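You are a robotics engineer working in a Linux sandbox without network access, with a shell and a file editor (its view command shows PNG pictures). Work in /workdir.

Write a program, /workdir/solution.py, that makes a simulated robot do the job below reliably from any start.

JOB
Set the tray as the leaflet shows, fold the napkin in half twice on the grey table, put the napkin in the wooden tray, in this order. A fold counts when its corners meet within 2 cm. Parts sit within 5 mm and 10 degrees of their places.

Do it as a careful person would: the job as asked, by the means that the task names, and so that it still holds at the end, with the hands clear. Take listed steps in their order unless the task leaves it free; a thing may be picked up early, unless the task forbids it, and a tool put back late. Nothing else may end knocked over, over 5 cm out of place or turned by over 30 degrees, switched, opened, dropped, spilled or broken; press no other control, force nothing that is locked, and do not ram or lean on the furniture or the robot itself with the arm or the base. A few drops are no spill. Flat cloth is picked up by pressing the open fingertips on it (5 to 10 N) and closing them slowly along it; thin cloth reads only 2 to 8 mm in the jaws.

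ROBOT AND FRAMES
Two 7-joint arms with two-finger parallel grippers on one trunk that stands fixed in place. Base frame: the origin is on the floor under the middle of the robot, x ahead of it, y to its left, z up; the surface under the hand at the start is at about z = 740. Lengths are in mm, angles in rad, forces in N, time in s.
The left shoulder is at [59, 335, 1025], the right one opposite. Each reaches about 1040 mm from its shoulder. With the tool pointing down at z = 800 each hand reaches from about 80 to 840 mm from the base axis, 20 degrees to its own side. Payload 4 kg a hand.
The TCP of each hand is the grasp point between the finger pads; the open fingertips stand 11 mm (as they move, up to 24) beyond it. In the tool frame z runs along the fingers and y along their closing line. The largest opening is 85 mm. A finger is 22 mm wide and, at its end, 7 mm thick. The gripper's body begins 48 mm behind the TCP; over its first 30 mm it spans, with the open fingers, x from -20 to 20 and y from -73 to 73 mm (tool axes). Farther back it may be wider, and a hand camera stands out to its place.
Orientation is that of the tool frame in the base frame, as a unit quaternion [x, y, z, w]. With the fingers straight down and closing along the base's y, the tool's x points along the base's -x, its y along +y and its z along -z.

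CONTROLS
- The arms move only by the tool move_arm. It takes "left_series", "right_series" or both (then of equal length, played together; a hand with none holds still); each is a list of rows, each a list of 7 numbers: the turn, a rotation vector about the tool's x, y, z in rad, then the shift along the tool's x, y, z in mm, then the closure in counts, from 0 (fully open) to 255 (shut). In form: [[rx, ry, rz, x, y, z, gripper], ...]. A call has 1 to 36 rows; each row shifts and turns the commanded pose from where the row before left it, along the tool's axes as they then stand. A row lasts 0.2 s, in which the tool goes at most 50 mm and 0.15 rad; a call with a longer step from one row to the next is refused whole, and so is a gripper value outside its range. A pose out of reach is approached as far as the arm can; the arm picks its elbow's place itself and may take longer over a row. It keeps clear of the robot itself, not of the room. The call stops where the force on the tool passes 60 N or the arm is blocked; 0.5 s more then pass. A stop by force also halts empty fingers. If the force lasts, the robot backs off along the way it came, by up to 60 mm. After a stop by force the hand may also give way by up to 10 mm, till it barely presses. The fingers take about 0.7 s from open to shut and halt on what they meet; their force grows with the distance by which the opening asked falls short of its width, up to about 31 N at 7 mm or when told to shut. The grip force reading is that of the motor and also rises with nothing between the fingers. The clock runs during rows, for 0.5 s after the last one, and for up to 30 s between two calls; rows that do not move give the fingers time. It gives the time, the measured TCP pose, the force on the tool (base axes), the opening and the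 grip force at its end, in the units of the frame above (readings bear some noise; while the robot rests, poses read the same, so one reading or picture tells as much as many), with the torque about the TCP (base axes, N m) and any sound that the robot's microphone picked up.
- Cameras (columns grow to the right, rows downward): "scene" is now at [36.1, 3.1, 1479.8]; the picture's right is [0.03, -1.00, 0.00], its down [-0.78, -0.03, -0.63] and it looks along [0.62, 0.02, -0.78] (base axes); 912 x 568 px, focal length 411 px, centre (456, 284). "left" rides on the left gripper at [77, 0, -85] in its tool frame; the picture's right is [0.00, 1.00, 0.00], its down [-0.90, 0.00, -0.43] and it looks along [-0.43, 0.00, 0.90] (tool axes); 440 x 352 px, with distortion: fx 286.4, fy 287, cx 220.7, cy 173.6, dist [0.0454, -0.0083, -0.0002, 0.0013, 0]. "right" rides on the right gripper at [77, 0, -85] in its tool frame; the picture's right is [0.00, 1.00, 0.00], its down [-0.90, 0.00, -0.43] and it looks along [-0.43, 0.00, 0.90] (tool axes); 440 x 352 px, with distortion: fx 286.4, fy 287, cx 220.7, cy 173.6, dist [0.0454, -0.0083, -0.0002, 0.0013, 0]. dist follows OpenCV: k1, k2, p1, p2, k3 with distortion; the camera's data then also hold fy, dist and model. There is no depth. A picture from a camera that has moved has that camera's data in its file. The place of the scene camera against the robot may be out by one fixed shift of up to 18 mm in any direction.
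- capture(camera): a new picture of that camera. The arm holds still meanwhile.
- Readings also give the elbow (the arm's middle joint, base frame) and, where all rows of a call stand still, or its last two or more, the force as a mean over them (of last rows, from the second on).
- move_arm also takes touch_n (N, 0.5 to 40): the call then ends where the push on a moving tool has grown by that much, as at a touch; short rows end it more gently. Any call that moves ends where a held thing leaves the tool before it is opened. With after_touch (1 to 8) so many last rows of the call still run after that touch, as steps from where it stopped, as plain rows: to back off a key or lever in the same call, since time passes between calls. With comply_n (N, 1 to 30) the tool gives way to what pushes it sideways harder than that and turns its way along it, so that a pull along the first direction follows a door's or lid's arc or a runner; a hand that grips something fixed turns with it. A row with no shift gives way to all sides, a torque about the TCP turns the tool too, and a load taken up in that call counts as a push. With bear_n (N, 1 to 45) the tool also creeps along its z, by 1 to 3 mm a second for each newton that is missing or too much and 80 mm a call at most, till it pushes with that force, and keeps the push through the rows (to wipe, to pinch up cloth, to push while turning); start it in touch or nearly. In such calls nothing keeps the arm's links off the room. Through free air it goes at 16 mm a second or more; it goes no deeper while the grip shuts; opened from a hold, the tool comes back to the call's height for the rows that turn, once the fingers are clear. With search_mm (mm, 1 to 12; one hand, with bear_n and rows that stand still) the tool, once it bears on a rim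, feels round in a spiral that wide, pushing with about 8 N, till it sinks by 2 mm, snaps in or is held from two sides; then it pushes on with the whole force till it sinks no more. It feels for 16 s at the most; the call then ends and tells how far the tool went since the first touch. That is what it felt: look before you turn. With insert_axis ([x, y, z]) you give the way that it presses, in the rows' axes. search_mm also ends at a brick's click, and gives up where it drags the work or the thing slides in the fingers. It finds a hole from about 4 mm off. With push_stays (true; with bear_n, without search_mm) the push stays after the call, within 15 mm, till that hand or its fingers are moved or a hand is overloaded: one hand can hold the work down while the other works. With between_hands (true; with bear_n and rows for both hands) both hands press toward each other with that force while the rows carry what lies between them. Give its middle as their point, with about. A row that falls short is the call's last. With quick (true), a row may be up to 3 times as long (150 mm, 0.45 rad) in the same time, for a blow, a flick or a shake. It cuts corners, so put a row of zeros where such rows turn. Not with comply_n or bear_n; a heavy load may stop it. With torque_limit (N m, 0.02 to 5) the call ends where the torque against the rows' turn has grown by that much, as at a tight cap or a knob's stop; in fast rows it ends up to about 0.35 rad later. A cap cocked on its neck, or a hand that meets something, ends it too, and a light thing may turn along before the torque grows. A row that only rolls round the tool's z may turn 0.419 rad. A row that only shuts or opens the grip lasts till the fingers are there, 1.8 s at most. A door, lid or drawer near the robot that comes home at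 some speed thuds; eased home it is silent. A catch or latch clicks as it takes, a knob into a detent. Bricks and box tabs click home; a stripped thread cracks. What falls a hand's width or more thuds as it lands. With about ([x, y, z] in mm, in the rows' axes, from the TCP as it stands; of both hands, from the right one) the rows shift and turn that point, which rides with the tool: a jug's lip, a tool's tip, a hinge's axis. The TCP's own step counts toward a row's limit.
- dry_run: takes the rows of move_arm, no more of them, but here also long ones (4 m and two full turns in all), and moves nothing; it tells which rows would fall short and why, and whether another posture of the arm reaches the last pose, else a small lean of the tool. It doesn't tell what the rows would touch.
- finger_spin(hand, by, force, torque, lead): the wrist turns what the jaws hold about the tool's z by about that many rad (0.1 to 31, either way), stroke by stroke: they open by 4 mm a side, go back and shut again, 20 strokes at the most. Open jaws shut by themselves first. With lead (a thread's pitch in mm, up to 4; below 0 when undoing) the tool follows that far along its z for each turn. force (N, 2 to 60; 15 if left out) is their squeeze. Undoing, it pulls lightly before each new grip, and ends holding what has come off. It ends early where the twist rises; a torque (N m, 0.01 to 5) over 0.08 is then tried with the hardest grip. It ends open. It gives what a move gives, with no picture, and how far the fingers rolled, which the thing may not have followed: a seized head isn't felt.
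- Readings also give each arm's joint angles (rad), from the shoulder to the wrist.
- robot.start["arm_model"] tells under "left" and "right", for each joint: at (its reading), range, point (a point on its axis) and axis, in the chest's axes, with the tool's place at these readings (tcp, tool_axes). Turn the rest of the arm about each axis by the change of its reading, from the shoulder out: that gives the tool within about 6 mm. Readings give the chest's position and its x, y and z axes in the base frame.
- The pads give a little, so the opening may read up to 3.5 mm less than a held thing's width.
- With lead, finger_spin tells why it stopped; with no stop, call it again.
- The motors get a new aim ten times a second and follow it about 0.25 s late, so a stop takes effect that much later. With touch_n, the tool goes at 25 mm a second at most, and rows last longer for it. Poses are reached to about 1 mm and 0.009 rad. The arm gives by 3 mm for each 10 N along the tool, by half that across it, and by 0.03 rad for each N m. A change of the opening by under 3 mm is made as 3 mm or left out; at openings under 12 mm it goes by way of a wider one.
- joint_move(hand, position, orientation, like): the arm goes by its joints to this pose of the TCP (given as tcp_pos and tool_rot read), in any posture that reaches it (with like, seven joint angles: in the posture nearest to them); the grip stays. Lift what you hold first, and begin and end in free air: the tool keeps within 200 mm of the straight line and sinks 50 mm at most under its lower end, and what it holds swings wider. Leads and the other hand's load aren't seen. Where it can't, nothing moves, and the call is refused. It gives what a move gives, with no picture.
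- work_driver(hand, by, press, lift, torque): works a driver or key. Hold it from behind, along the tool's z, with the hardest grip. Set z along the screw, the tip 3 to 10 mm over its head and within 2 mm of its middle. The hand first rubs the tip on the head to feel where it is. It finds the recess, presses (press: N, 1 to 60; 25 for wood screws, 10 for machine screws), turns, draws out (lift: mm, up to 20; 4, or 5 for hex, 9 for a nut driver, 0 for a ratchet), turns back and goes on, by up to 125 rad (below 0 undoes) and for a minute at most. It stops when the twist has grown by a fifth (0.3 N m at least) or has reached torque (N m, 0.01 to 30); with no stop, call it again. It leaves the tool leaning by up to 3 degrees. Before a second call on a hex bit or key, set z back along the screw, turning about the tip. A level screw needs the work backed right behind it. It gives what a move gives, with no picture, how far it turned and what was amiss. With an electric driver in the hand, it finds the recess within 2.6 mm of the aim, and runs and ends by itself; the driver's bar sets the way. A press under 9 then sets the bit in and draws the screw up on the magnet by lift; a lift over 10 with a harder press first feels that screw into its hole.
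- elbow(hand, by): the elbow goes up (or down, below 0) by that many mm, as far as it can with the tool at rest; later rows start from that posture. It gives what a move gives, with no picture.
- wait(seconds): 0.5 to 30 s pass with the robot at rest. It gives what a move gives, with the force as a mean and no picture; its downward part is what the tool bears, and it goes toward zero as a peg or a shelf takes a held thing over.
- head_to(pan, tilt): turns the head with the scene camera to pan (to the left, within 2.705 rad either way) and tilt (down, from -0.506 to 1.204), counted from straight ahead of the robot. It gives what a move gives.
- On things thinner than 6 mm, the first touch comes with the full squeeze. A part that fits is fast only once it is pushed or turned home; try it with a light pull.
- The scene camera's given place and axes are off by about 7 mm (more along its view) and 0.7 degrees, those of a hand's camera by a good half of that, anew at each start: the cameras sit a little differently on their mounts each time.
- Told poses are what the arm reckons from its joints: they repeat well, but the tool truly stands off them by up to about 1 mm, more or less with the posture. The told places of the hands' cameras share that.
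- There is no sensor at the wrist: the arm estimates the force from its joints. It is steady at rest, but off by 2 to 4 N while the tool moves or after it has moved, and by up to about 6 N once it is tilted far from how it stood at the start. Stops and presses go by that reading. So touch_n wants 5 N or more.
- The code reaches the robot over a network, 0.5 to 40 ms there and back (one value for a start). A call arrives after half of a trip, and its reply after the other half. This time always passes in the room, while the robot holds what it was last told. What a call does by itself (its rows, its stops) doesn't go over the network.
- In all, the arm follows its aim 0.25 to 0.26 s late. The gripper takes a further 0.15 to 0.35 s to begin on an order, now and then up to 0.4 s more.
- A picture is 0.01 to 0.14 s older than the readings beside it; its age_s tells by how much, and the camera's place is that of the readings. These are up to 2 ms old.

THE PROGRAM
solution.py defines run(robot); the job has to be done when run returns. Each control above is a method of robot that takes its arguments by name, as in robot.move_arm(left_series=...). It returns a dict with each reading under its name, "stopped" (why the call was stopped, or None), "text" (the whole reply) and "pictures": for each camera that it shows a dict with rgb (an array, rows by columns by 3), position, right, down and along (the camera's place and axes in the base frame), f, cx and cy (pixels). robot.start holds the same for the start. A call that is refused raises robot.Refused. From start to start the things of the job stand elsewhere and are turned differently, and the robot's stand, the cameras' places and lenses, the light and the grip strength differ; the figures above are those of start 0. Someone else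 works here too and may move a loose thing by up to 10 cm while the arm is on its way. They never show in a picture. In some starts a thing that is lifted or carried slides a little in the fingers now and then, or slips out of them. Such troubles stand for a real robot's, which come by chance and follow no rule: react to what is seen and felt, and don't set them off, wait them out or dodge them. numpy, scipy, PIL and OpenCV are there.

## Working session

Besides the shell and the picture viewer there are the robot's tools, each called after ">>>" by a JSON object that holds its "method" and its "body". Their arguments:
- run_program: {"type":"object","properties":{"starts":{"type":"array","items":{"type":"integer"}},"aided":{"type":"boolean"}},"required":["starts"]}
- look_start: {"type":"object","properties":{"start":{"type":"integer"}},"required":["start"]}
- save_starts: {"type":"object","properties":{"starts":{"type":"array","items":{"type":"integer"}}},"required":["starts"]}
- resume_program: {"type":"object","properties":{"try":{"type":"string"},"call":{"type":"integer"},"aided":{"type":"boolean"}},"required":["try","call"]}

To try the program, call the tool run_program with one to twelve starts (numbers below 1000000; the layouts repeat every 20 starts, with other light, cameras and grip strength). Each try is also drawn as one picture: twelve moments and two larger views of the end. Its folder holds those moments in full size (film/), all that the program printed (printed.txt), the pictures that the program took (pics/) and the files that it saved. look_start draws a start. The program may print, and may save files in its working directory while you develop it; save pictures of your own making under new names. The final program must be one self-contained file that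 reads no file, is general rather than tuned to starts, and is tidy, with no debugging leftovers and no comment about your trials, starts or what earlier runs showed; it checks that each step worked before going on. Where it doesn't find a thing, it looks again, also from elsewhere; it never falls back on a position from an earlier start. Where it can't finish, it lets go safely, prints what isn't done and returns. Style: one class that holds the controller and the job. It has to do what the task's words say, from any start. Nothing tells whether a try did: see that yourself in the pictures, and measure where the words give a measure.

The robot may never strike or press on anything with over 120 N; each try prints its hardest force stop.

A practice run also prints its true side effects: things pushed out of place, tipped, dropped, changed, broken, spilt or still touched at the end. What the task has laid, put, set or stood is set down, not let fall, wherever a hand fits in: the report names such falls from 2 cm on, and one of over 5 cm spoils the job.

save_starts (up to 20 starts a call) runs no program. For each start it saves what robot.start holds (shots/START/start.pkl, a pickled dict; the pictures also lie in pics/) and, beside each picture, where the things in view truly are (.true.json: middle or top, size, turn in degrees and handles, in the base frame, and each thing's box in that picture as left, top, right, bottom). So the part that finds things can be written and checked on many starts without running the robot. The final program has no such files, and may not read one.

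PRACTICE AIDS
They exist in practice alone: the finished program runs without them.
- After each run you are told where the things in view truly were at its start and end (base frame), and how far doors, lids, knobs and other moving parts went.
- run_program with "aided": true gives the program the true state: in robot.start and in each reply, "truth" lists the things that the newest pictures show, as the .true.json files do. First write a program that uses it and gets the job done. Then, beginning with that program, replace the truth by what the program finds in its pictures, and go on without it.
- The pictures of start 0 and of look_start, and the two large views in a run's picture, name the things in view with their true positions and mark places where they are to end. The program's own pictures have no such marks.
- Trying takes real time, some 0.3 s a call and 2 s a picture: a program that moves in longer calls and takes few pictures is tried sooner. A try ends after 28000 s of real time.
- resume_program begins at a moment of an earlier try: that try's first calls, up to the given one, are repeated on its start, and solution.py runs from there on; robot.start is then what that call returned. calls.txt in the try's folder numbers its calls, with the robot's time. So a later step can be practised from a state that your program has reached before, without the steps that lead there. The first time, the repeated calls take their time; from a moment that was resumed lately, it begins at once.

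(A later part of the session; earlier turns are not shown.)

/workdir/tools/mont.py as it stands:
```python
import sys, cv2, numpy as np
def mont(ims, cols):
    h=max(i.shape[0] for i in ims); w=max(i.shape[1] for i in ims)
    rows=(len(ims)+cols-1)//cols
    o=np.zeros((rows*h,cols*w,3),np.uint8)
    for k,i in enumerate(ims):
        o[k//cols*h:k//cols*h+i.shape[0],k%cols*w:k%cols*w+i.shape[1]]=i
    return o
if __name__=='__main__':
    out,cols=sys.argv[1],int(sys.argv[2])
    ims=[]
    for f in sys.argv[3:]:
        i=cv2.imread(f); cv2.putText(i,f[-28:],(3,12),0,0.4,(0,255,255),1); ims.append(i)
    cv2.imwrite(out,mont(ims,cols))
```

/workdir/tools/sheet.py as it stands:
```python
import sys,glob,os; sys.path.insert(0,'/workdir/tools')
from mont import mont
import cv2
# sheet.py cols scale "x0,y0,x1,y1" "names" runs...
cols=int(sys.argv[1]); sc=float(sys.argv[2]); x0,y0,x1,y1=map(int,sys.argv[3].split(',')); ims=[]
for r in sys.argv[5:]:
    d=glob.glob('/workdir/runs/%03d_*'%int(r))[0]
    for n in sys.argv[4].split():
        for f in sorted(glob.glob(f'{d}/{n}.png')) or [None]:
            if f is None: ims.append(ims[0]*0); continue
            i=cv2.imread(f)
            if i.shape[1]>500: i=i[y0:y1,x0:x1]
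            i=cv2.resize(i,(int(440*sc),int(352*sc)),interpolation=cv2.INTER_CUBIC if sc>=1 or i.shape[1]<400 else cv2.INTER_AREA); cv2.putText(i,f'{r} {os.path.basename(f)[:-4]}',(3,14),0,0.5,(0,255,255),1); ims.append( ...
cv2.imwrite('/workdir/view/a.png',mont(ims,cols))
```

>>> {"method": "run_program", "body": {"starts": [4,24,44,64], "aided": true}}

```text
start 4: the program ran to its end; ended at 19 s after 20 calls; force stops 0; side effects: none; picture: runs/004_start4/film.png
truly, at the start (base frame, mm): breakfast tray middle [572.0, -165.0, 751.0], turned -84.0 degrees; egg cup middle [310.0, -127.0, 758.0], turned 23.0 degrees; boiled egg middle [369.0, 46.0, 772.0], turned 89.0 degrees; egg cup middle [399.0, -145.0, 758.0], turned 91.0 degrees; boiled egg middle [289.0, 62.0, 768.0], turned -154.0 degrees; egg spoon middle [369.0, -223.0, 748.0], turned -90.0 degrees; egg spoon middle [355.0, -280.0, 748.0], turned -89.0 degrees; salt pot middle [351.0, -337.0, 768.0], turned 45.0 degrees; pepper pot middle [273.0, -414.0, 768.0], turned 68.0 degrees; mustard pot middle [371.0, -397.0, 757.0], turned 17.0 degrees; mustard lid middle [305.0, 192.0, 754.0], turned 4.0 degrees; napkin middle [570.0, 256.0, 740.0], its own corners [[405.0, 405.0, 741.0], [421.0, 103.0, 741.0], [725.0, 113.0, 741.0], [709.0, 415.0, 741.0]], 100% lying open; grey table top [597.0, 34.0, 740.0], turned 90.0 degrees; wooden tray top [564.0, -86.0, 748.0], turned -84.0 degrees; pulp holder middle [368.0, 9.0, 749.0], turned 89.0 degrees; breakfast leaflet middle [828.0, -180.0, 873.0], turned -91.0 degrees
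truly, at the end (base frame, mm): breakfast tray middle [572.0, -165.0, 751.0], turned -84.0 degrees; egg cup middle [310.0, -127.0, 758.0], turned 23.0 degrees; boiled egg middle [369.0, 46.0, 772.0], turned 89.0 degrees; egg cup middle [399.0, -145.0, 758.0], turned 91.0 degrees; boiled egg middle [289.0, 62.0, 768.0], turned -154.0 degrees; egg spoon middle [369.0, -223.0, 748.0], turned -90.0 degrees; egg spoon middle [355.0, -280.0, 748.0], turned -89.0 degrees; salt pot middle [351.0, -337.0, 768.0], turned 45.0 degrees; pepper pot middle [273.0, -414.0, 768.0], turned 68.0 degrees; mustard pot middle [371.0, -397.0, 757.0], turned 17.0 degrees; mustard lid middle [305.0, 192.0, 754.0], turned 4.0 degrees; napkin middle [570.0, 256.0, 740.0], its own corners [[405.0, 405.0, 741.0], [421.0, 103.0, 741.0], [725.0, 113.0, 741.0], [709.0, 415.0, 741.0]], 100% lying open; grey table top [597.0, 34.0, 740.0], turned 90.0 degrees; wooden tray top [564.0, -86.0, 748.0], turned -84.0 degrees; pulp holder middle [368.0, 9.0, 749.0], turned 89.0 degrees; breakfast leaflet middle [828.0, -180.0, 873.0], turned -91.0 degrees
  stopped: stopped in row 9 (left hand): the arm was blocked; the commanded pose is now the measured one
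 t 3.1 l [521.8, 174.3, 1000.0] F[1.6, 0.6, -1.4] w85.3 r [468.7, -100.7, 970.0] F[-1.1, -0.3, -1.7] w85.3
bear t 5.7 l [522.1, 174.9, 982.4] F[1.2, -0.5, -0.7] w30.2 r [469.0, -101.1, 952.5] F[0.6, -0.7, -0.2] w30.2
shut t 8.6 l [522.1, 174.5, 947.9] F[0.6, 0.0, -0.7] w0.0 r [469.0, -100.6, 917.9] F[0.9, -2.1, 1.0] w0.0
s0 [[405, 405, 741], [421, 103, 741], [725, 113, 741], [709, 415, 741]] top 742.0 open 1.0 d01 302 d32 302 d03 304 d12 304 d02 433 d13 425
pull t 12.0 l [651.5, 136.5, 834.0] F[-0.7, 0.0, -1.0] w0.0 r [440.3, 50.2, 817.7] F[-0.9, -0.8, -0.7] w0.0
s1 [[405, 405, 741], [421, 103, 741], [725, 113, 741], [709, 415, 741]] top 742.0 open 1.0 d01 302 d32 302 d03 304 d12 304 d02 433 d13 425
L 302.4235440570062
s2 [[405, 405, 741], [421, 103, 741], [725, 113, 741], [709, 415, 741]] top 742.0 open 1.0 d01 302 d32 302 d03 304 d12 304 d02 433 d13 425
end t 13.7 l [651.6, 136.7, 834.5] F[-0.9, -0.3, -0.9] w0.0 r [438.9, 73.5, 819.3] F[0.8, -2.0, -1.3] w0.0
s3 [[405, 405, 741], [421, 103, 741], [725, 113, 741], [709, 415, 741]] top 742.0 open 1.0 d01 302 d32 302 d03 304 d12 304 d02 433 d13 425
s4 [[405, 405, 741], [421, 103, 741], [725, 113, 741], [709, 415, 741]] top 742.0 open 1.0 d01 302 d32 302 d03 304 d12 304 d02 433 d13 425
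s5 [[405, 405, 741], [421, 103, 741], [725, 113, 741], [709, 415, 741]] top 742.0 open 1.0 d01 302 d32 302 d03 304 d12 304 d02 433 d13 425
time 29.957401037216187

start 24: the program ran to its end; ended at 19 s after 20 calls; force stops 0; side effects: none; picture: runs/004_start24/film.png
truly, at the start (base frame, mm): breakfast tray middle [572.0, -165.0, 751.0], turned -84.0 degrees; egg cup middle [310.0, -127.0, 758.0], turned 23.0 degrees; boiled egg middle [369.0, 46.0, 772.0], turned 89.0 degrees; egg cup middle [399.0, -145.0, 758.0], turned 91.0 degrees; boiled egg middle [289.0, 62.0, 768.0], turned -154.0 degrees; egg spoon middle [369.0, -223.0, 748.0], turned -90.0 degrees; egg spoon middle [355.0, -280.0, 748.0], turned -89.0 degrees; salt pot middle [351.0, -337.0, 768.0], turned 45.0 degrees; pepper pot middle [273.0, -414.0, 768.0], turned 68.0 degrees; mustard pot middle [370.0, -398.0, 757.0], turned 17.0 degrees; mustard lid middle [305.0, 192.0, 754.0], turned 4.0 degrees; napkin middle [570.0, 256.0, 740.0], its own corners [[405.0, 405.0, 741.0], [421.0, 103.0, 741.0], [725.0, 113.0, 741.0], [709.0, 415.0, 741.0]], 100% lying open; grey table top [597.0, 33.0, 740.0], turned 90.0 degrees; wooden tray top [564.0, -86.0, 748.0], turned -84.0 degrees; pulp holder middle [368.0, 9.0, 749.0], turned 89.0 degrees
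truly, at the end (base frame, mm): breakfast tray middle [572.0, -165.0, 751.0], turned -84.0 degrees; egg cup middle [310.0, -127.0, 758.0], turned 23.0 degrees; boiled egg middle [369.0, 46.0, 772.0], turned 89.0 degrees; egg cup middle [399.0, -145.0, 758.0], turned 91.0 degrees; boiled egg middle [289.0, 62.0, 768.0], turned -154.0 degrees; egg spoon middle [369.0, -223.0, 748.0], turned -90.0 degrees; egg spoon middle [355.0, -280.0, 748.0], turned -89.0 degrees; salt pot middle [351.0, -337.0, 768.0], turned 45.0 degrees; pepper pot middle [273.0, -414.0, 768.0], turned 68.0 degrees; mustard pot middle [370.0, -398.0, 757.0], turned 17.0 degrees; mustard lid middle [305.0, 192.0, 754.0], turned 4.0 degrees; napkin middle [570.0, 256.0, 740.0], its own corners [[405.0, 405.0, 741.0], [421.0, 103.0, 741.0], [725.0, 113.0, 741.0], [709.0, 415.0, 741.0]], 100% lying open; grey table top [597.0, 33.0, 740.0], turned 90.0 degrees; wooden tray top [564.0, -86.0, 748.0], turned -84.0 degrees; pulp holder middle [368.0, 9.0, 749.0], turned 89.0 degrees; breakfast leaflet middle [828.0, -180.0, 873.0], turned -91.0 degrees
  stopped: stopped in row 8 (left hand): the arm was blocked; the commanded pose is now the measured one
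 t 2.1 l [551.0, 203.4, 992.4] F[0.2, -1.2, -0.5] w85.1 r [439.6, -84.3, 1014.5] F[0.8, 1.1, -0.2] w85.1
bear t 4.8 l [551.0, 202.9, 977.8] F[-1.3, 0.0, -0.2] w20.4 r [438.5, -84.0, 1003.6] F[0.4, 1.3, 1.9] w20.0
shut t 9.8 l [551.0, 196.9, 928.2] F[-0.6, -0.2, -1.5] w0.0 r [437.6, -86.1, 972.2] F[-1.0, 0.3, 0.2] w0.0
s0 [[405, 405, 741], [421, 103, 741], [725, 113, 741], [709, 415, 741]] top 742.0 open 1.0 d01 302 d32 302 d03 304 d12 304 d02 433 d13 425
pull t 13.6 l [681.2, 150.0, 795.0] F[-0.2, -0.5, -1.3] w0.0 r [433.7, 86.9, 807.7] F[-0.3, 0.1, 1.7] w0.0
s1 [[405, 405, 741], [421, 103, 741], [725, 113, 741], [709, 415, 741]] top 742.0 open 1.0 d01 302 d32 302 d03 304 d12 304 d02 433 d13 425
L 302.4235440570062
s2 [[405, 405, 741], [421, 103, 741], [725, 113, 741], [709, 415, 741]] top 742.0 open 1.0 d01 302 d32 302 d03 304 d12 304 d02 433 d13 425
end t 15.1 l [681.2, 149.6, 795.5] F[-0.1, -0.3, -1.2] w0.0 r [432.6, 107.2, 811.0] F[-0.3, -0.1, 0.6] w0.0
s3 [[405, 405, 741], [421, 103, 741], [725, 113, 741], [709, 415, 741]] top 742.0 open 1.0 d01 302 d32 302 d03 304 d12 304 d02 433 d13 425
s4 [[405, 405, 741], [421, 103, 741], [725, 113, 741], [709, 415, 741]] top 742.0 open 1.0 d01 302 d32 302 d03 304 d12 304 d02 433 d13 425
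s5 [[405, 405, 741], [421, 103, 741], [725, 113, 741], [709, 415, 741]] top 742.0 open 1.0 d01 302 d32 302 d03 304 d12 304 d02 433 d13 425
time 31.54476237297058

start 44: the program ran to its end; ended at 19 s after 20 calls; force stops 0; side effects: none; picture: runs/004_start44/film.png
truly, at the start (base frame, mm): breakfast tray middle [572.0, -165.0, 751.0], turned -84.0 degrees; egg cup middle [310.0, -127.0, 758.0], turned 23.0 degrees; boiled egg middle [369.0, 46.0, 772.0], turned 89.0 degrees; egg cup middle [399.0, -145.0, 758.0], turned 91.0 degrees; boiled egg middle [289.0, 62.0, 768.0], turned -154.0 degrees; egg spoon middle [369.0, -223.0, 748.0], turned -90.0 degrees; egg spoon middle [355.0, -280.0, 748.0], turned -89.0 degrees; salt pot middle [351.0, -337.0, 768.0], turned 45.0 degrees; pepper pot middle [273.0, -414.0, 768.0], turned 68.0 degrees; mustard pot middle [371.0, -397.0, 757.0], turned 17.0 degrees; mustard lid middle [305.0, 192.0, 754.0], turned 4.0 degrees; napkin middle [570.0, 256.0, 740.0], its own corners [[405.0, 405.0, 741.0], [421.0, 103.0, 741.0], [725.0, 113.0, 741.0], [709.0, 415.0, 741.0]], 100% lying open; grey table top [597.0, 34.0, 740.0], turned 90.0 degrees; wooden tray top [564.0, -86.0, 748.0], turned -84.0 degrees; pulp holder middle [368.0, 9.0, 749.0], turned 89.0 degrees
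truly, at the end (base frame, mm): breakfast tray middle [572.0, -165.0, 751.0], turned -84.0 degrees; egg cup middle [310.0, -127.0, 758.0], turned 23.0 degrees; boiled egg middle [369.0, 46.0, 772.0], turned 89.0 degrees; egg cup middle [399.0, -145.0, 758.0], turned 91.0 degrees; boiled egg middle [289.0, 62.0, 768.0], turned -154.0 degrees; egg spoon middle [369.0, -223.0, 748.0], turned -90.0 degrees; egg spoon middle [355.0, -280.0, 748.0], turned -89.0 degrees; salt pot middle [351.0, -337.0, 768.0], turned 45.0 degrees; pepper pot middle [273.0, -414.0, 768.0], turned 68.0 degrees; mustard pot middle [371.0, -397.0, 757.0], turned 17.0 degrees; mustard lid middle [305.0, 192.0, 754.0], turned 4.0 degrees; napkin middle [570.0, 256.0, 740.0], its own corners [[405.0, 405.0, 741.0], [421.0, 103.0, 741.0], [725.0, 113.0, 741.0], [709.0, 415.0, 741.0]], 100% lying open; grey table top [597.0, 34.0, 740.0], turned 90.0 degrees; wooden tray top [564.0, -86.0, 748.0], turned -84.0 degrees; pulp holder middle [368.0, 9.0, 749.0], turned 89.0 degrees; breakfast leaflet middle [828.0, -180.0, 873.0], turned -91.0 degrees
  stopped: stopped in row 8 (left hand): the arm was blocked (upper arm on something outside); the commanded pose is now the measured one
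 t 2.8 l [539.8, 199.1, 1012.5] F[-0.4, -0.7, -1.5] w85.2 r [437.9, -95.6, 1011.7] F[-0.8, -1.3, 2.4] w85.2
bear t 5.3 l [540.3, 199.3, 994.1] F[-1.2, -0.1, -0.4] w30.3 r [438.2, -95.6, 1005.2] F[-1.7, -1.3, 2.6] w30.0
shut t 8.3 l [541.0, 199.2, 964.8] F[-0.8, -1.7, -0.9] w0.0 r [438.4, -95.6, 992.5] F[-1.3, -0.5, 2.6] w0.0
s0 [[405, 405, 741], [421, 103, 741], [725, 113, 741], [709, 415, 741]] top 742.0 open 1.0 d01 302 d32 302 d03 304 d12 304 d02 433 d13 425
pull t 12.9 l [700.1, 129.6, 796.3] F[-0.8, -0.2, -0.9] w0.0 r [428.5, 101.7, 788.3] F[0.4, 0.3, 1.4] w0.0
s1 [[405, 405, 741], [421, 103, 741], [725, 113, 741], [709, 415, 741]] top 742.0 open 1.0 d01 302 d32 302 d03 304 d12 304 d02 433 d13 425
L 302.4235440570062
s2 [[405, 405, 741], [421, 103, 741], [725, 113, 741], [709, 415, 741]] top 742.0 open 1.0 d01 302 d32 302 d03 304 d12 304 d02 433 d13 425
end t 14.6 l [700.6, 131.9, 796.4] F[-1.0, -0.5, -1.1] w0.0 r [428.2, 125.0, 794.1] F[1.0, -1.6, 1.5] w0.0
s3 [[405, 405, 741], [421, 103, 741], [725, 113, 741], [709, 415, 741]] top 742.0 open 1.0 d01 302 d32 302 d03 304 d12 304 d02 433 d13 425
s4 [[405, 405, 741], [421, 103, 741], [725, 113, 741], [709, 415, 741]] top 742.0 open 1.0 d01 302 d32 302 d03 304 d12 304 d02 433 d13 425
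s5 [[405, 405, 741], [421, 103, 741], [725, 113, 741], [709, 415, 741]] top 742.0 open 1.0 d01 302 d32 302 d03 304 d12 304 d02 433 d13 425
time 31.5838840007782

start 64: the program ran to its end; ended at 22 s after 20 calls; force stops 0; side effects: none; picture: runs/004_start64/film.png
truly, at the start (base frame, mm): breakfast tray middle [572.0, -165.0, 751.0], turned -84.0 degrees; egg cup middle [310.0, -127.0, 758.0], turned 23.0 degrees; boiled egg middle [369.0, 46.0, 772.0], turned 89.0 degrees; egg cup middle [399.0, -145.0, 758.0], turned 91.0 degrees; boiled egg middle [289.0, 62.0, 768.0], turned -154.0 degrees; egg spoon middle [369.0, -223.0, 748.0], turned -90.0 degrees; egg spoon middle [355.0, -280.0, 748.0], turned -89.0 degrees; salt pot middle [351.0, -337.0, 768.0], turned 45.0 degrees; pepper pot middle [273.0, -414.0, 768.0], turned 68.0 degrees; mustard pot middle [370.0, -398.0, 757.0], turned 17.0 degrees; mustard lid middle [305.0, 192.0, 754.0], turned 4.0 degrees; napkin middle [570.0, 256.0, 740.0], its own corners [[405.0, 405.0, 741.0], [421.0, 103.0, 741.0], [725.0, 113.0, 741.0], [709.0, 415.0, 741.0]], 100% lying open; grey table top [597.0, 33.0, 740.0], turned 90.0 degrees; wooden tray top [564.0, -86.0, 748.0], turned -84.0 degrees; pulp holder middle [368.0, 9.0, 749.0], turned 89.0 degrees; breakfast leaflet middle [828.0, -180.0, 873.0], turned -91.0 degrees
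truly, at the end (base frame, mm): breakfast tray middle [572.0, -165.0, 751.0], turned -84.0 degrees; egg cup middle [310.0, -127.0, 758.0], turned 23.0 degrees; boiled egg middle [369.0, 46.0, 772.0], turned 89.0 degrees; egg cup middle [399.0, -145.0, 758.0], turned 91.0 degrees; boiled egg middle [289.0, 62.0, 768.0], turned -154.0 degrees; egg spoon middle [369.0, -223.0, 748.0], turned -90.0 degrees; egg spoon middle [355.0, -280.0, 748.0], turned -89.0 degrees; salt pot middle [351.0, -337.0, 768.0], turned 45.0 degrees; pepper pot middle [273.0, -414.0, 768.0], turned 68.0 degrees; mustard pot middle [370.0, -398.0, 757.0], turned 17.0 degrees; mustard lid middle [305.0, 192.0, 754.0], turned 4.0 degrees; napkin middle [570.0, 256.0, 740.0], its own corners [[405.0, 405.0, 741.0], [421.0, 103.0, 741.0], [725.0, 113.0, 741.0], [709.0, 415.0, 741.0]], 100% lying open; grey table top [597.0, 33.0, 740.0], turned 90.0 degrees; wooden tray top [564.0, -86.0, 748.0], turned -84.0 degrees; pulp holder middle [368.0, 9.0, 749.0], turned 89.0 degrees; breakfast leaflet middle [828.0, -180.0, 873.0], turned -91.0 degrees
  stopped: stopped in row 7 (left hand): the arm was blocked (upper arm on something outside); the commanded pose is now the measured one
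 t 2.8 l [535.0, 208.1, 1000.2] F[0.3, 1.3, -0.3] w85.1 r [482.9, -110.6, 994.9] F[-0.3, -2.7, 0.3] w85.1
bear t 5.3 l [535.2, 208.1, 988.7] F[-0.2, -0.5, 2.1] w23.6 r [483.3, -111.1, 978.9] F[0.1, 0.1, 0.8] w23.9
shut t 9.0 l [535.9, 208.1, 958.8] F[-1.2, 0.4, 2.1] w0.0 r [483.0, -110.5, 946.6] F[0.2, -1.6, 0.4] w0.0
s0 [[405, 405, 741], [421, 103, 741], [725, 113, 741], [709, 415, 741]] top 742.0 open 1.0 d01 302 d32 302 d03 304 d12 304 d02 433 d13 425
pull t 14.5 l [708.8, 102.0, 828.8] F[-1.0, 0.6, 0.8] w0.0 r [438.7, 91.7, 839.4] F[-0.9, 0.4, -1.5] w0.0
s1 [[405, 405, 741], [421, 103, 741], [725, 113, 741], [709, 415, 741]] top 742.0 open 1.0 d01 302 d32 302 d03 304 d12 304 d02 433 d13 425
L 302.4235440570062
s2 [[405, 405, 741], [421, 103, 741], [725, 113, 741], [709, 415, 741]] top 742.0 open 1.0 d01 302 d32 302 d03 304 d12 304 d02 433 d13 425
end t 16.3 l [707.7, 106.4, 829.2] F[-1.2, -0.2, 0.9] w0.0 r [437.4, 117.1, 840.4] F[0.5, -1.1, -0.5] w0.0
s3 [[405, 405, 741], [421, 103, 741], [725, 113, 741], [709, 415, 741]] top 742.0 open 1.0 d01 302 d32 302 d03 304 d12 304 d02 433 d13 425
s4 [[405, 405, 741], [421, 103, 741], [725, 113, 741], [709, 415, 741]] top 742.0 open 1.0 d01 302 d32 302 d03 304 d12 304 d02 433 d13 425
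s5 [[405, 405, 741], [421, 103, 741], [725, 113, 741], [709, 415, 741]] top 742.0 open 1.0 d01 302 d32 302 d03 304 d12 304 d02 433 d13 425
time 34.434380531311035
```

```bash
cd /workdir; ls runs; for r in runs/00[4-7]*; do echo $r; cut -c1-200 $r/printed.txt; done; python3 tools/sheet.py 6 0.7 190,150,465,370 "h0 s1 s3 h2 h3 h4" 4 5 6 7
```

```text
002_start0
003_start4
004_start24
004_start4
004_start44
004_start64
runs/004_start24
  stopped: stopped in row 8 (left hand): the arm was blocked; the commanded pose is now the measured one
 t 2.1 l [551.0, 203.4, 992.4] F[0.2, -1.2, -0.5] w85.1 r [439.6, -84.3, 1014.5] F[0.8, 1.1, -0.2] w85.1
bear t 4.8 l [551.0, 202.9, 977.8] F[-1.3, 0.0, -0.2] w20.4 r [438.5, -84.0, 1003.6] F[0.4, 1.3, 1.9] w20.0
shut t 9.8 l [551.0, 196.9, 928.2] F[-0.6, -0.2, -1.5] w0.0 r [437.6, -86.1, 972.2] F[-1.0, 0.3, 0.2] w0.0
s0 [[405, 405, 741], [421, 103, 741], [725, 113, 741], [709, 415, 741]] top 742.0 open 1.0 d01 302 d32 302 d03 304 d12 304 d02 433 d13 425
pull t 13.6 l [681.2, 150.0, 795.0] F[-0.2, -0.5, -1.3] w0.0 r [433.7, 86.9, 807.7] F[-0.3, 0.1, 1.7] w0.0
s1 [[405, 405, 741], [421, 103, 741], [725, 113, 741], [709, 415, 741]] top 742.0 open 1.0 d01 302 d32 302 d03 304 d12 304 d02 433 d13 425
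L 302.4235440570062
s2 [[405, 405, 741], [421, 103, 741], [725, 113, 741], [709, 415, 741]] top 742.0 open 1.0 d01 302 d32 302 d03 304 d12 304 d02 433 d13 425
end t 15.1 l [681.2, 149.6, 795.5] F[-0.1, -0.3, -1.2] w0.0 r [432.6, 107.2, 811.0] F[-0.3, -0.1, 0.6] w0.0
s3 [[405, 405, 741], [421, 103, 741], [725, 113, 741], [709, 415, 741]] top 742.0 open 1.0 d01 302 d32 302 d03 304 d12 304 d02 433 d13 425
s4 [[405, 405, 741], [421, 103, 741], [725, 113, 741], [709, 415, 741]] top 742.0 open 1.0 d01 302 d32 302 d03 304 d12 304 d02 433 d13 425
s5 [[405, 405, 741], [421, 103, 741], [725, 113, 741], [709, 415, 741]] top 742.0 open 1.0 d01 302 d32 302 d03 304 d12 304 d02 433 d13 425
time 31.54476237297058
runs/004_start4
  stopped: stopped in row 9 (left hand): the arm was blocked; the commanded pose is now the measured one
 t 3.1 l [521.8, 174.3, 1000.0] F[1.6, 0.6, -1.4] w85.3 r [468.7, -100.7, 970.0] F[-1.1, -0.3, -1.7] w85.3
bear t 5.7 l [522.1, 174.9, 982.4] F[1.2, -0.5, -0.7] w30.2 r [469.0, -101.1, 952.5] F[0.6, -0.7, -0.2] w30.2
shut t 8.6 l [522.1, 174.5, 947.9] F[0.6, 0.0, -0.7] w0.0 r [469.0, -100.6, 917.9] F[0.9, -2.1, 1.0] w0.0
s0 [[405, 405, 741], [421, 103, 741], [725, 113, 741], [709, 415, 741]] top 742.0 open 1.0 d01 302 d32 302 d03 304 d12 304 d02 433 d13 425
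pull t 12.0 l [651.5, 136.5, 834.0] F[-0.7, 0.0, -1.0] w0.0 r [440.3, 50.2, 817.7] F[-0.9, -0.8, -0.7] w0.0
s1 [[405, 405, 741], [421, 103, 741], [725, 113, 741], [709, 415, 741]] top 742.0 open 1.0 d01 302 d32 302 d03 304 d12 304 d02 433 d13 425
L 302.4235440570062
s2 [[405, 405, 741], [421, 103, 741], [725, 113, 741], [709, 415, 741]] top 742.0 open 1.0 d01 302 d32 302 d03 304 d12 304 d02 433 d13 425
end t 13.7 l [651.6, 136.7, 834.5] F[-0.9, -0.3, -0.9] w0.0 r [438.9, 73.5, 819.3] F[0.8, -2.0, -1.3] w0.0
s3 [[405, 405, 741], [421, 103, 741], [725, 113, 741], [709, 415, 741]] top 742.0 open 1.0 d01 302 d32 302 d03 304 d12 304 d02 433 d13 425
s4 [[405, 405, 741], [421, 103, 741], [725, 113, 741], [709, 415, 741]] top 742.0 open 1.0 d01 302 d32 302 d03 304 d12 304 d02 433 d13 425
s5 [[405, 405, 741], [421, 103, 741], [725, 113, 741], [709, 415, 741]] top 742.0 open 1.0 d01 302 d32 302 d03 304 d12 304 d02 433 d13 425
time 29.957401037216187
runs/004_start44
  stopped: stopped in row 8 (left hand): the arm was blocked (upper arm on something outside); the commanded pose is now the measured one
 t 2.8 l [539.8, 199.1, 1012.5] F[-0.4, -0.7, -1.5] w85.2 r [437.9, -95.6, 1011.7] F[-0.8, -1.3, 2.4] w85.2
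bear t 5.3 l [540.3, 199.3, 994.1] F[-1.2, -0.1, -0.4] w30.3 r [438.2, -95.6, 1005.2] F[-1.7, -1.3, 2.6] w30.0
shut t 8.3 l [541.0, 199.2, 964.8] F[-0.8, -1.7, -0.9] w0.0 r [438.4, -95.6, 992.5] F[-1.3, -0.5, 2.6] w0.0
s0 [[405, 405, 741], [421, 103, 741], [725, 113, 741], [709, 415, 741]] top 742.0 open 1.0 d01 302 d32 302 d03 304 d12 304 d02 433 d13 425
pull t 12.9 l [700.1, 129.6, 796.3] F[-0.8, -0.2, -0.9] w0.0 r [428.5, 101.7, 788.3] F[0.4, 0.3, 1.4] w0.0
s1 [[405, 405, 741], [421, 103, 741], [725, 113, 741], [709, 415, 741]] top 742.0 open 1.0 d01 302 d32 302 d03 304 d12 304 d02 433 d13 425
L 302.4235440570062
s2 [[405, 405, 741], [421, 103, 741], [725, 113, 741], [709, 415, 741]] top 742.0 open 1.0 d01 302 d32 302 d03 304 d12 304 d02 433 d13 425
end t 14.6 l [700.6, 131.9, 796.4] F[-1.0, -0.5, -1.1] w0.0 r [428.2, 125.0, 794.1] F[1.0, -1.6, 1.5] w0.0
s3 [[405, 405, 741], [421, 103, 741], [725, 113, 741], [709, 415, 741]] top 742.0 open 1.0 d01 302 d32 302 d03 304 d12 304 d02 433 d13 425
s4 [[405, 405, 741], [421, 103, 741], [725, 113, 741], [709, 415, 741]] top 742.0 open 1.0 d01 302 d32 302 d03 304 d12 304 d02 433 d13 425
s5 [[405, 405, 741], [421, 103, 741], [725, 113, 741], [709, 415, 741]] top 742.0 open 1.0 d01 302 d32 302 d03 304 d12 304 d02 433 d13 425
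time 31.5838840007782
runs/004_start64
  stopped: stopped in row 7 (left hand): the arm was blocked (upper arm on something outside); the commanded pose is now the measured one
 t 2.8 l [535.0, 208.1, 1000.2] F[0.3, 1.3, -0.3] w85.1 r [482.9, -110.6, 994.9] F[-0.3, -2.7, 0.3] w85.1
bear t 5.3 l [535.2, 208.1, 988.7] F[-0.2, -0.5, 2.1] w23.6 r [483.3, -111.1, 978.9] F[0.1, 0.1, 0.8] w23.9
shut t 9.0 l [535.9, 208.1, 958.8] F[-1.2, 0.4, 2.1] w0.0 r [483.0, -110.5, 946.6] F[0.2, -1.6, 0.4] w0.0
s0 [[405, 405, 741], [421, 103, 741], [725, 113, 741], [709, 415, 741]] top 742.0 open 1.0 d01 302 d32 302 d03 304 d12 304 d02 433 d13 425
pull t 14.5 l [708.8, 102.0, 828.8] F[-1.0, 0.6, 0.8] w0.0 r [438.7, 91.7, 839.4] F[-0.9, 0.4, -1.5] w0.0
s1 [[405, 405, 741], [421, 103, 741], [725, 113, 741], [709, 415, 741]] top 742.0 open 1.0 d01 302 d32 302 d03 304 d12 304 d02 433 d13 425
L 302.4235440570062
s2 [[405, 405, 741], [421, 103, 741], [725, 113, 741], [709, 415, 741]] top 742.0 open 1.0 d01 302 d32 302 d03 304 d12 304 d02 433 d13 425
end t 16.3 l [707.7, 106.4, 829.2] F[-1.2, -0.2, 0.9] w0.0 r [437.4, 117.1, 840.4] F[0.5, -1.1, -0.5] w0.0
s3 [[405, 405, 741], [421, 103, 741], [725, 113, 741], [709, 415, 741]] top 742.0 open 1.0 d01 302 d32 302 d03 304 d12 304 d02 433 d13 425
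s4 [[405, 405, 741], [421, 103, 741], [725, 113, 741], [709, 415, 741]] top 742.0 open 1.0 d01 302 d32 302 d03 304 d12 304 d02 433 d13 425
s5 [[405, 405, 741], [421, 103, 741], [725, 113, 741], [709, 415, 741]] top 742.0 open 1.0 d01 302 d32 302 d03 304 d12 304 d02 433 d13 425
time 34.434380531311035Traceback (most recent call last):
  File "/workdir/tools/sheet.py", line 7, in <module>
    d=glob.glob('/workdir/runs/%03d_*'%int(r))[0]
      ~~~~~~~~~~~~~~~~~~~~~~~~~~~~~~~~~~~~~~~~^^^
IndexError: list index out of range
```

View /workdir/view/a.png

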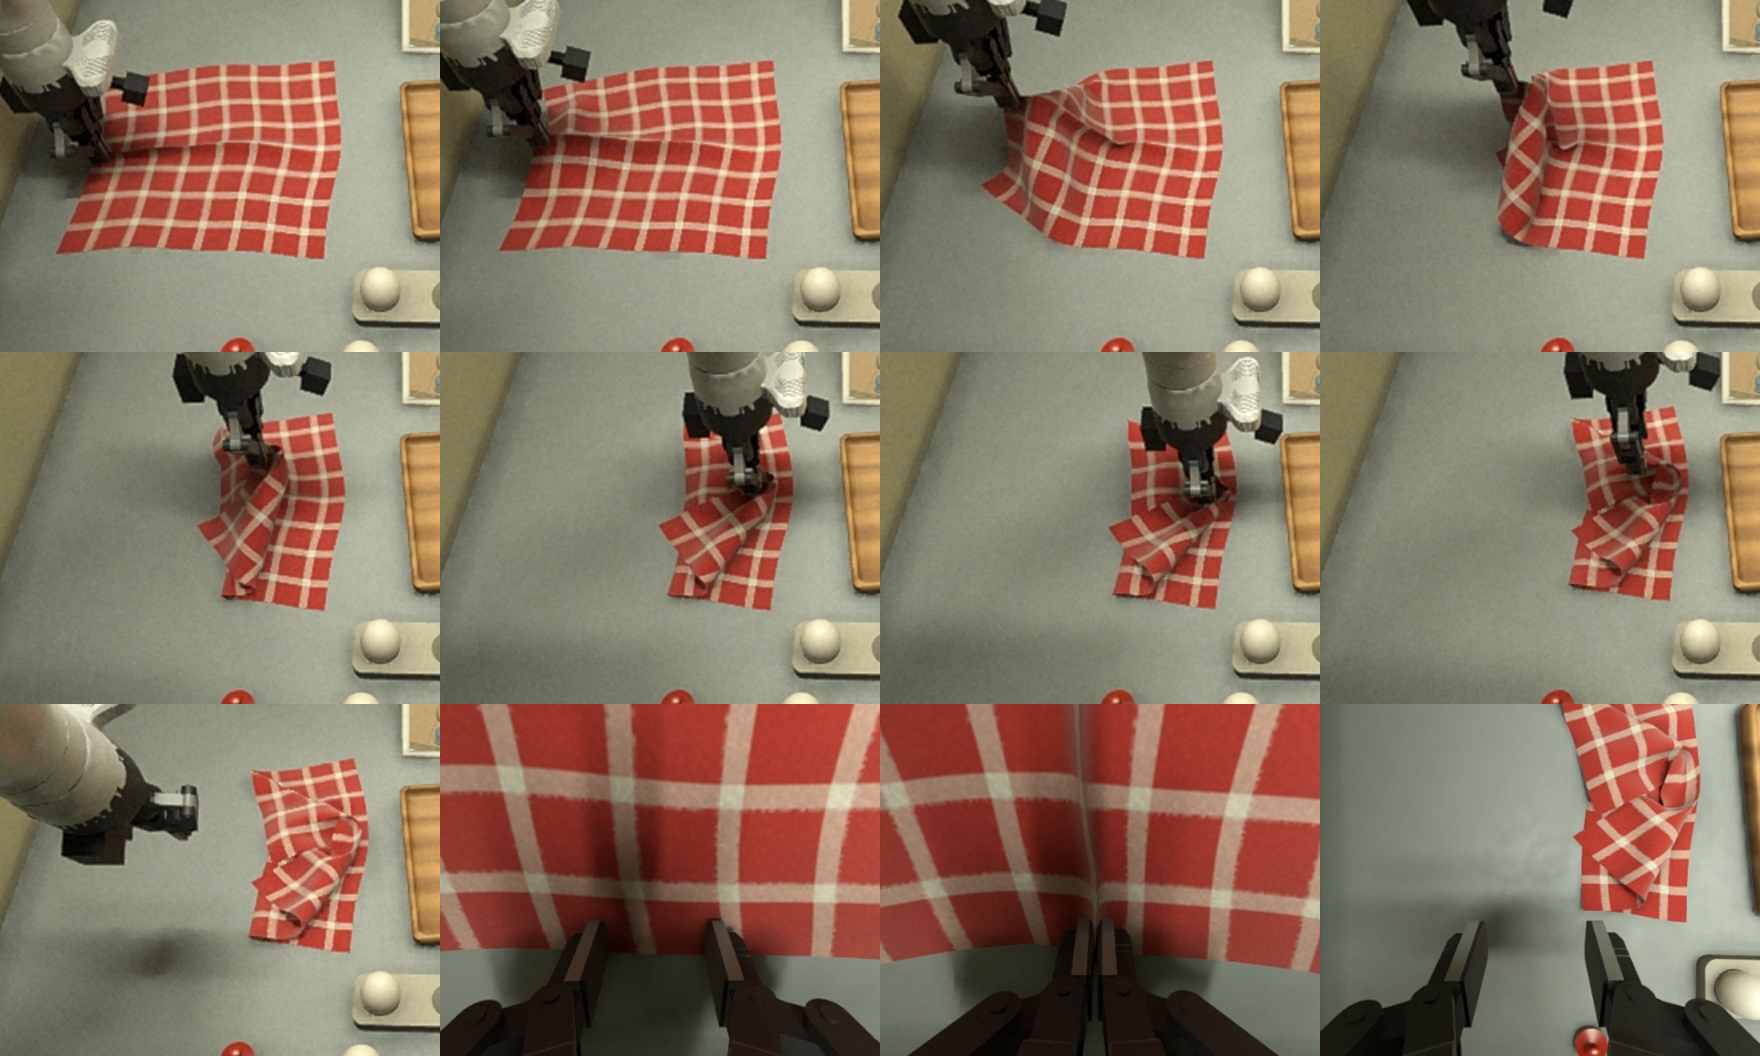

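```bash
cd /workdir; python3 - <<'E'
import pickle,cv2,sys
sys.path.insert(0,'tools')
from mont import mont
for s in (4,24,44,64):
    d=pickle.load(open(f'runs/004_start{s}/s0.pkl','rb'))['last']; print(s,d['left_elbow'],d['left_joint angles'],d['right_elbow'])
    d=pickle.load(open(f'runs/004_start{s}/s5.pkl','rb'))['last']; print(s,d['left_elbow'],d['left_joint angles'],d['text'][:150].split('\n')[0])
ims=[cv2.resize(cv2.imread(f),None,fx=0.7,fy=0.7) for f in ['runs/004_start44/s0.png','runs/004_start44/s5.png','shots/7/pics/000_scene.png','shots/5/pics/000_scene.png']]
cv2.imwrite('view/a.png',mont(ims,2))
for s in range(20):
    d=pickle.load(open(f'shots/{s}/start.pkl','rb')); print(s,d['left_elbow'],d['left_joint angles'][::2],d['right_elbow'],d['right_joint angles'][::2])
E
```

```text
4 [359.0, 440.0, 1300.0] [-0.321, 0.873, -1.302, 1.487, 0.848, 1.421, 3.011] [324.0, -349.0, 1352.0]
4 [472.9, 396.0, 1073.9] [-0.127, 1.468, -1.744, 1.07, 1.569, 1.772, 3.056] clock: 19.0
24 [363.1, 445.0, 1294.0] [-0.333, 0.892, -1.213, 1.454, 0.855, 1.368, 3.007] [269.1, -324.0, 1390.1]
24 [476.0, 391.9, 1045.8] [-0.117, 1.534, -1.751, 0.965, 1.646, 1.738, 3.06] clock: 19.4
44 [339.9, 439.0, 1319.9] [-0.34, 0.808, -1.204, 1.428, 0.764, 1.405, 2.991] [250.0, -327.0, 1399.9]
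44 [478.0, 374.0, 1054.1] [-0.073, 1.517, -1.721, 0.874, 1.641, 1.71, 3.065] clock: 18.8
64 [327.2, 437.9, 1332.1] [-0.353, 0.766, -1.133, 1.463, 0.703, 1.346, 2.985] [298.0, -336.9, 1371.9]
64 [471.9, 399.0, 1075.1] [-0.134, 1.466, -1.717, 0.869, 1.59, 1.737, 3.068] clock: 21.7
0 [248.0, 371.9, 1398.9] [-0.185, -0.703, 0.319, 2.588] [267.1, -427.0, 1378.1] [-0.403, -1.054, 0.518, 2.438]
1 [222.1, 350.0, 1413.1] [-0.086, -0.517, 0.199, 2.709] [252.8, -388.0, 1394.0] [-0.255, -0.867, 0.387, 2.527]
2 [208.0, 300.1, 1418.0] [0.241, -0.426, 0.154, 2.477] [224.9, -485.0, 1380.0] [-0.71, -1.41, 0.574, 2.456]
3 [244.0, 375.0, 1399.9] [-0.202, -0.717, 0.319, 2.594] [266.0, -380.0, 1387.9] [-0.202, -0.867, 0.407, 2.494]
4 [174.0, 339.8, 1430.1] [-0.031, -0.588, 0.159, 2.567] [261.1, -426.9, 1382.1] [-0.41, -1.035, 0.501, 2.459]
5 [192.0, 452.1, 1405.0] [-0.693, -1.213, 0.426, 2.615] [275.9, -367.8, 1384.0] [-0.138, -0.808, 0.401, 2.475]
6 [273.0, 442.1, 1369.9] [-0.454, -0.864, 0.476, 2.702] [252.0, -383.0, 1396.0] [-0.23, -0.859, 0.377, 2.538]
7 [209.1, 337.9, 1418.1] [-0.005, -0.7, 0.239, 2.436] [258.0, -371.0, 1394.0] [-0.166, -0.798, 0.36, 2.532]
8 [268.0, 446.0, 1370.9] [-0.473, -1.021, 0.525, 2.58] [284.1, -337.1, 1381.1] [0.0, -0.693, 0.354, 2.48]
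9 [216.0, 333.0, 1414.8] [0.023, -0.686, 0.25, 2.417] [226.0, -459.0, 1390.0] [-0.613, -1.293, 0.513, 2.499]
10 [185.1, 324.1, 1425.9] [0.101, -0.506, 0.15, 2.534] [213.1, -493.0, 1382.0] [-0.768, -1.45, 0.569, 2.477]
11 [226.9, 348.9, 1411.0] [-0.079, -0.534, 0.211, 2.684] [273.9, -375.0, 1385.0] [-0.176, -0.794, 0.403, 2.491]
12 [279.7, 362.0, 1382.1] [-0.113, -0.726, 0.384, 2.489] [266.1, -377.0, 1389.1] [-0.19, -0.838, 0.396, 2.498]
13 [171.2, 337.0, 1431.0] [-0.002, -0.572, 0.148, 2.571] [253.0, -426.0, 1385.9] [-0.419, -1.112, 0.489, 2.468]
14 [217.9, 357.1, 1413.9] [-0.127, -0.529, 0.204, 2.723] [191.8, -352.9, 1423.9] [-0.119, -0.761, 0.232, 2.482]
15 [220.1, 363.1, 1412.0] [-0.161, -0.59, 0.229, 2.698] [255.0, -383.1, 1394.0] [-0.225, -0.869, 0.386, 2.524]
16 [139.8, 334.1, 1438.1] [0.019, -0.422, 0.08, 2.698] [207.9, -336.9, 1419.1] [-0.002, -0.712, 0.241, 2.433]
17 [194.9, 325.1, 1422.9] [0.086, -0.569, 0.18, 2.494] [242.9, -418.0, 1393.2] [-0.405, -1.052, 0.445, 2.512]
18 [237.0, 371.9, 1404.0] [-0.192, -0.723, 0.3, 2.611] [270.0, -396.0, 1384.1] [-0.271, -0.909, 0.449, 2.47]
19 [139.7, 342.1, 1438.1] [-0.072, -0.531, 0.106, 2.672] [272.0, -393.9, 1382.9] [-0.26, -0.897, 0.45, 2.463]
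```

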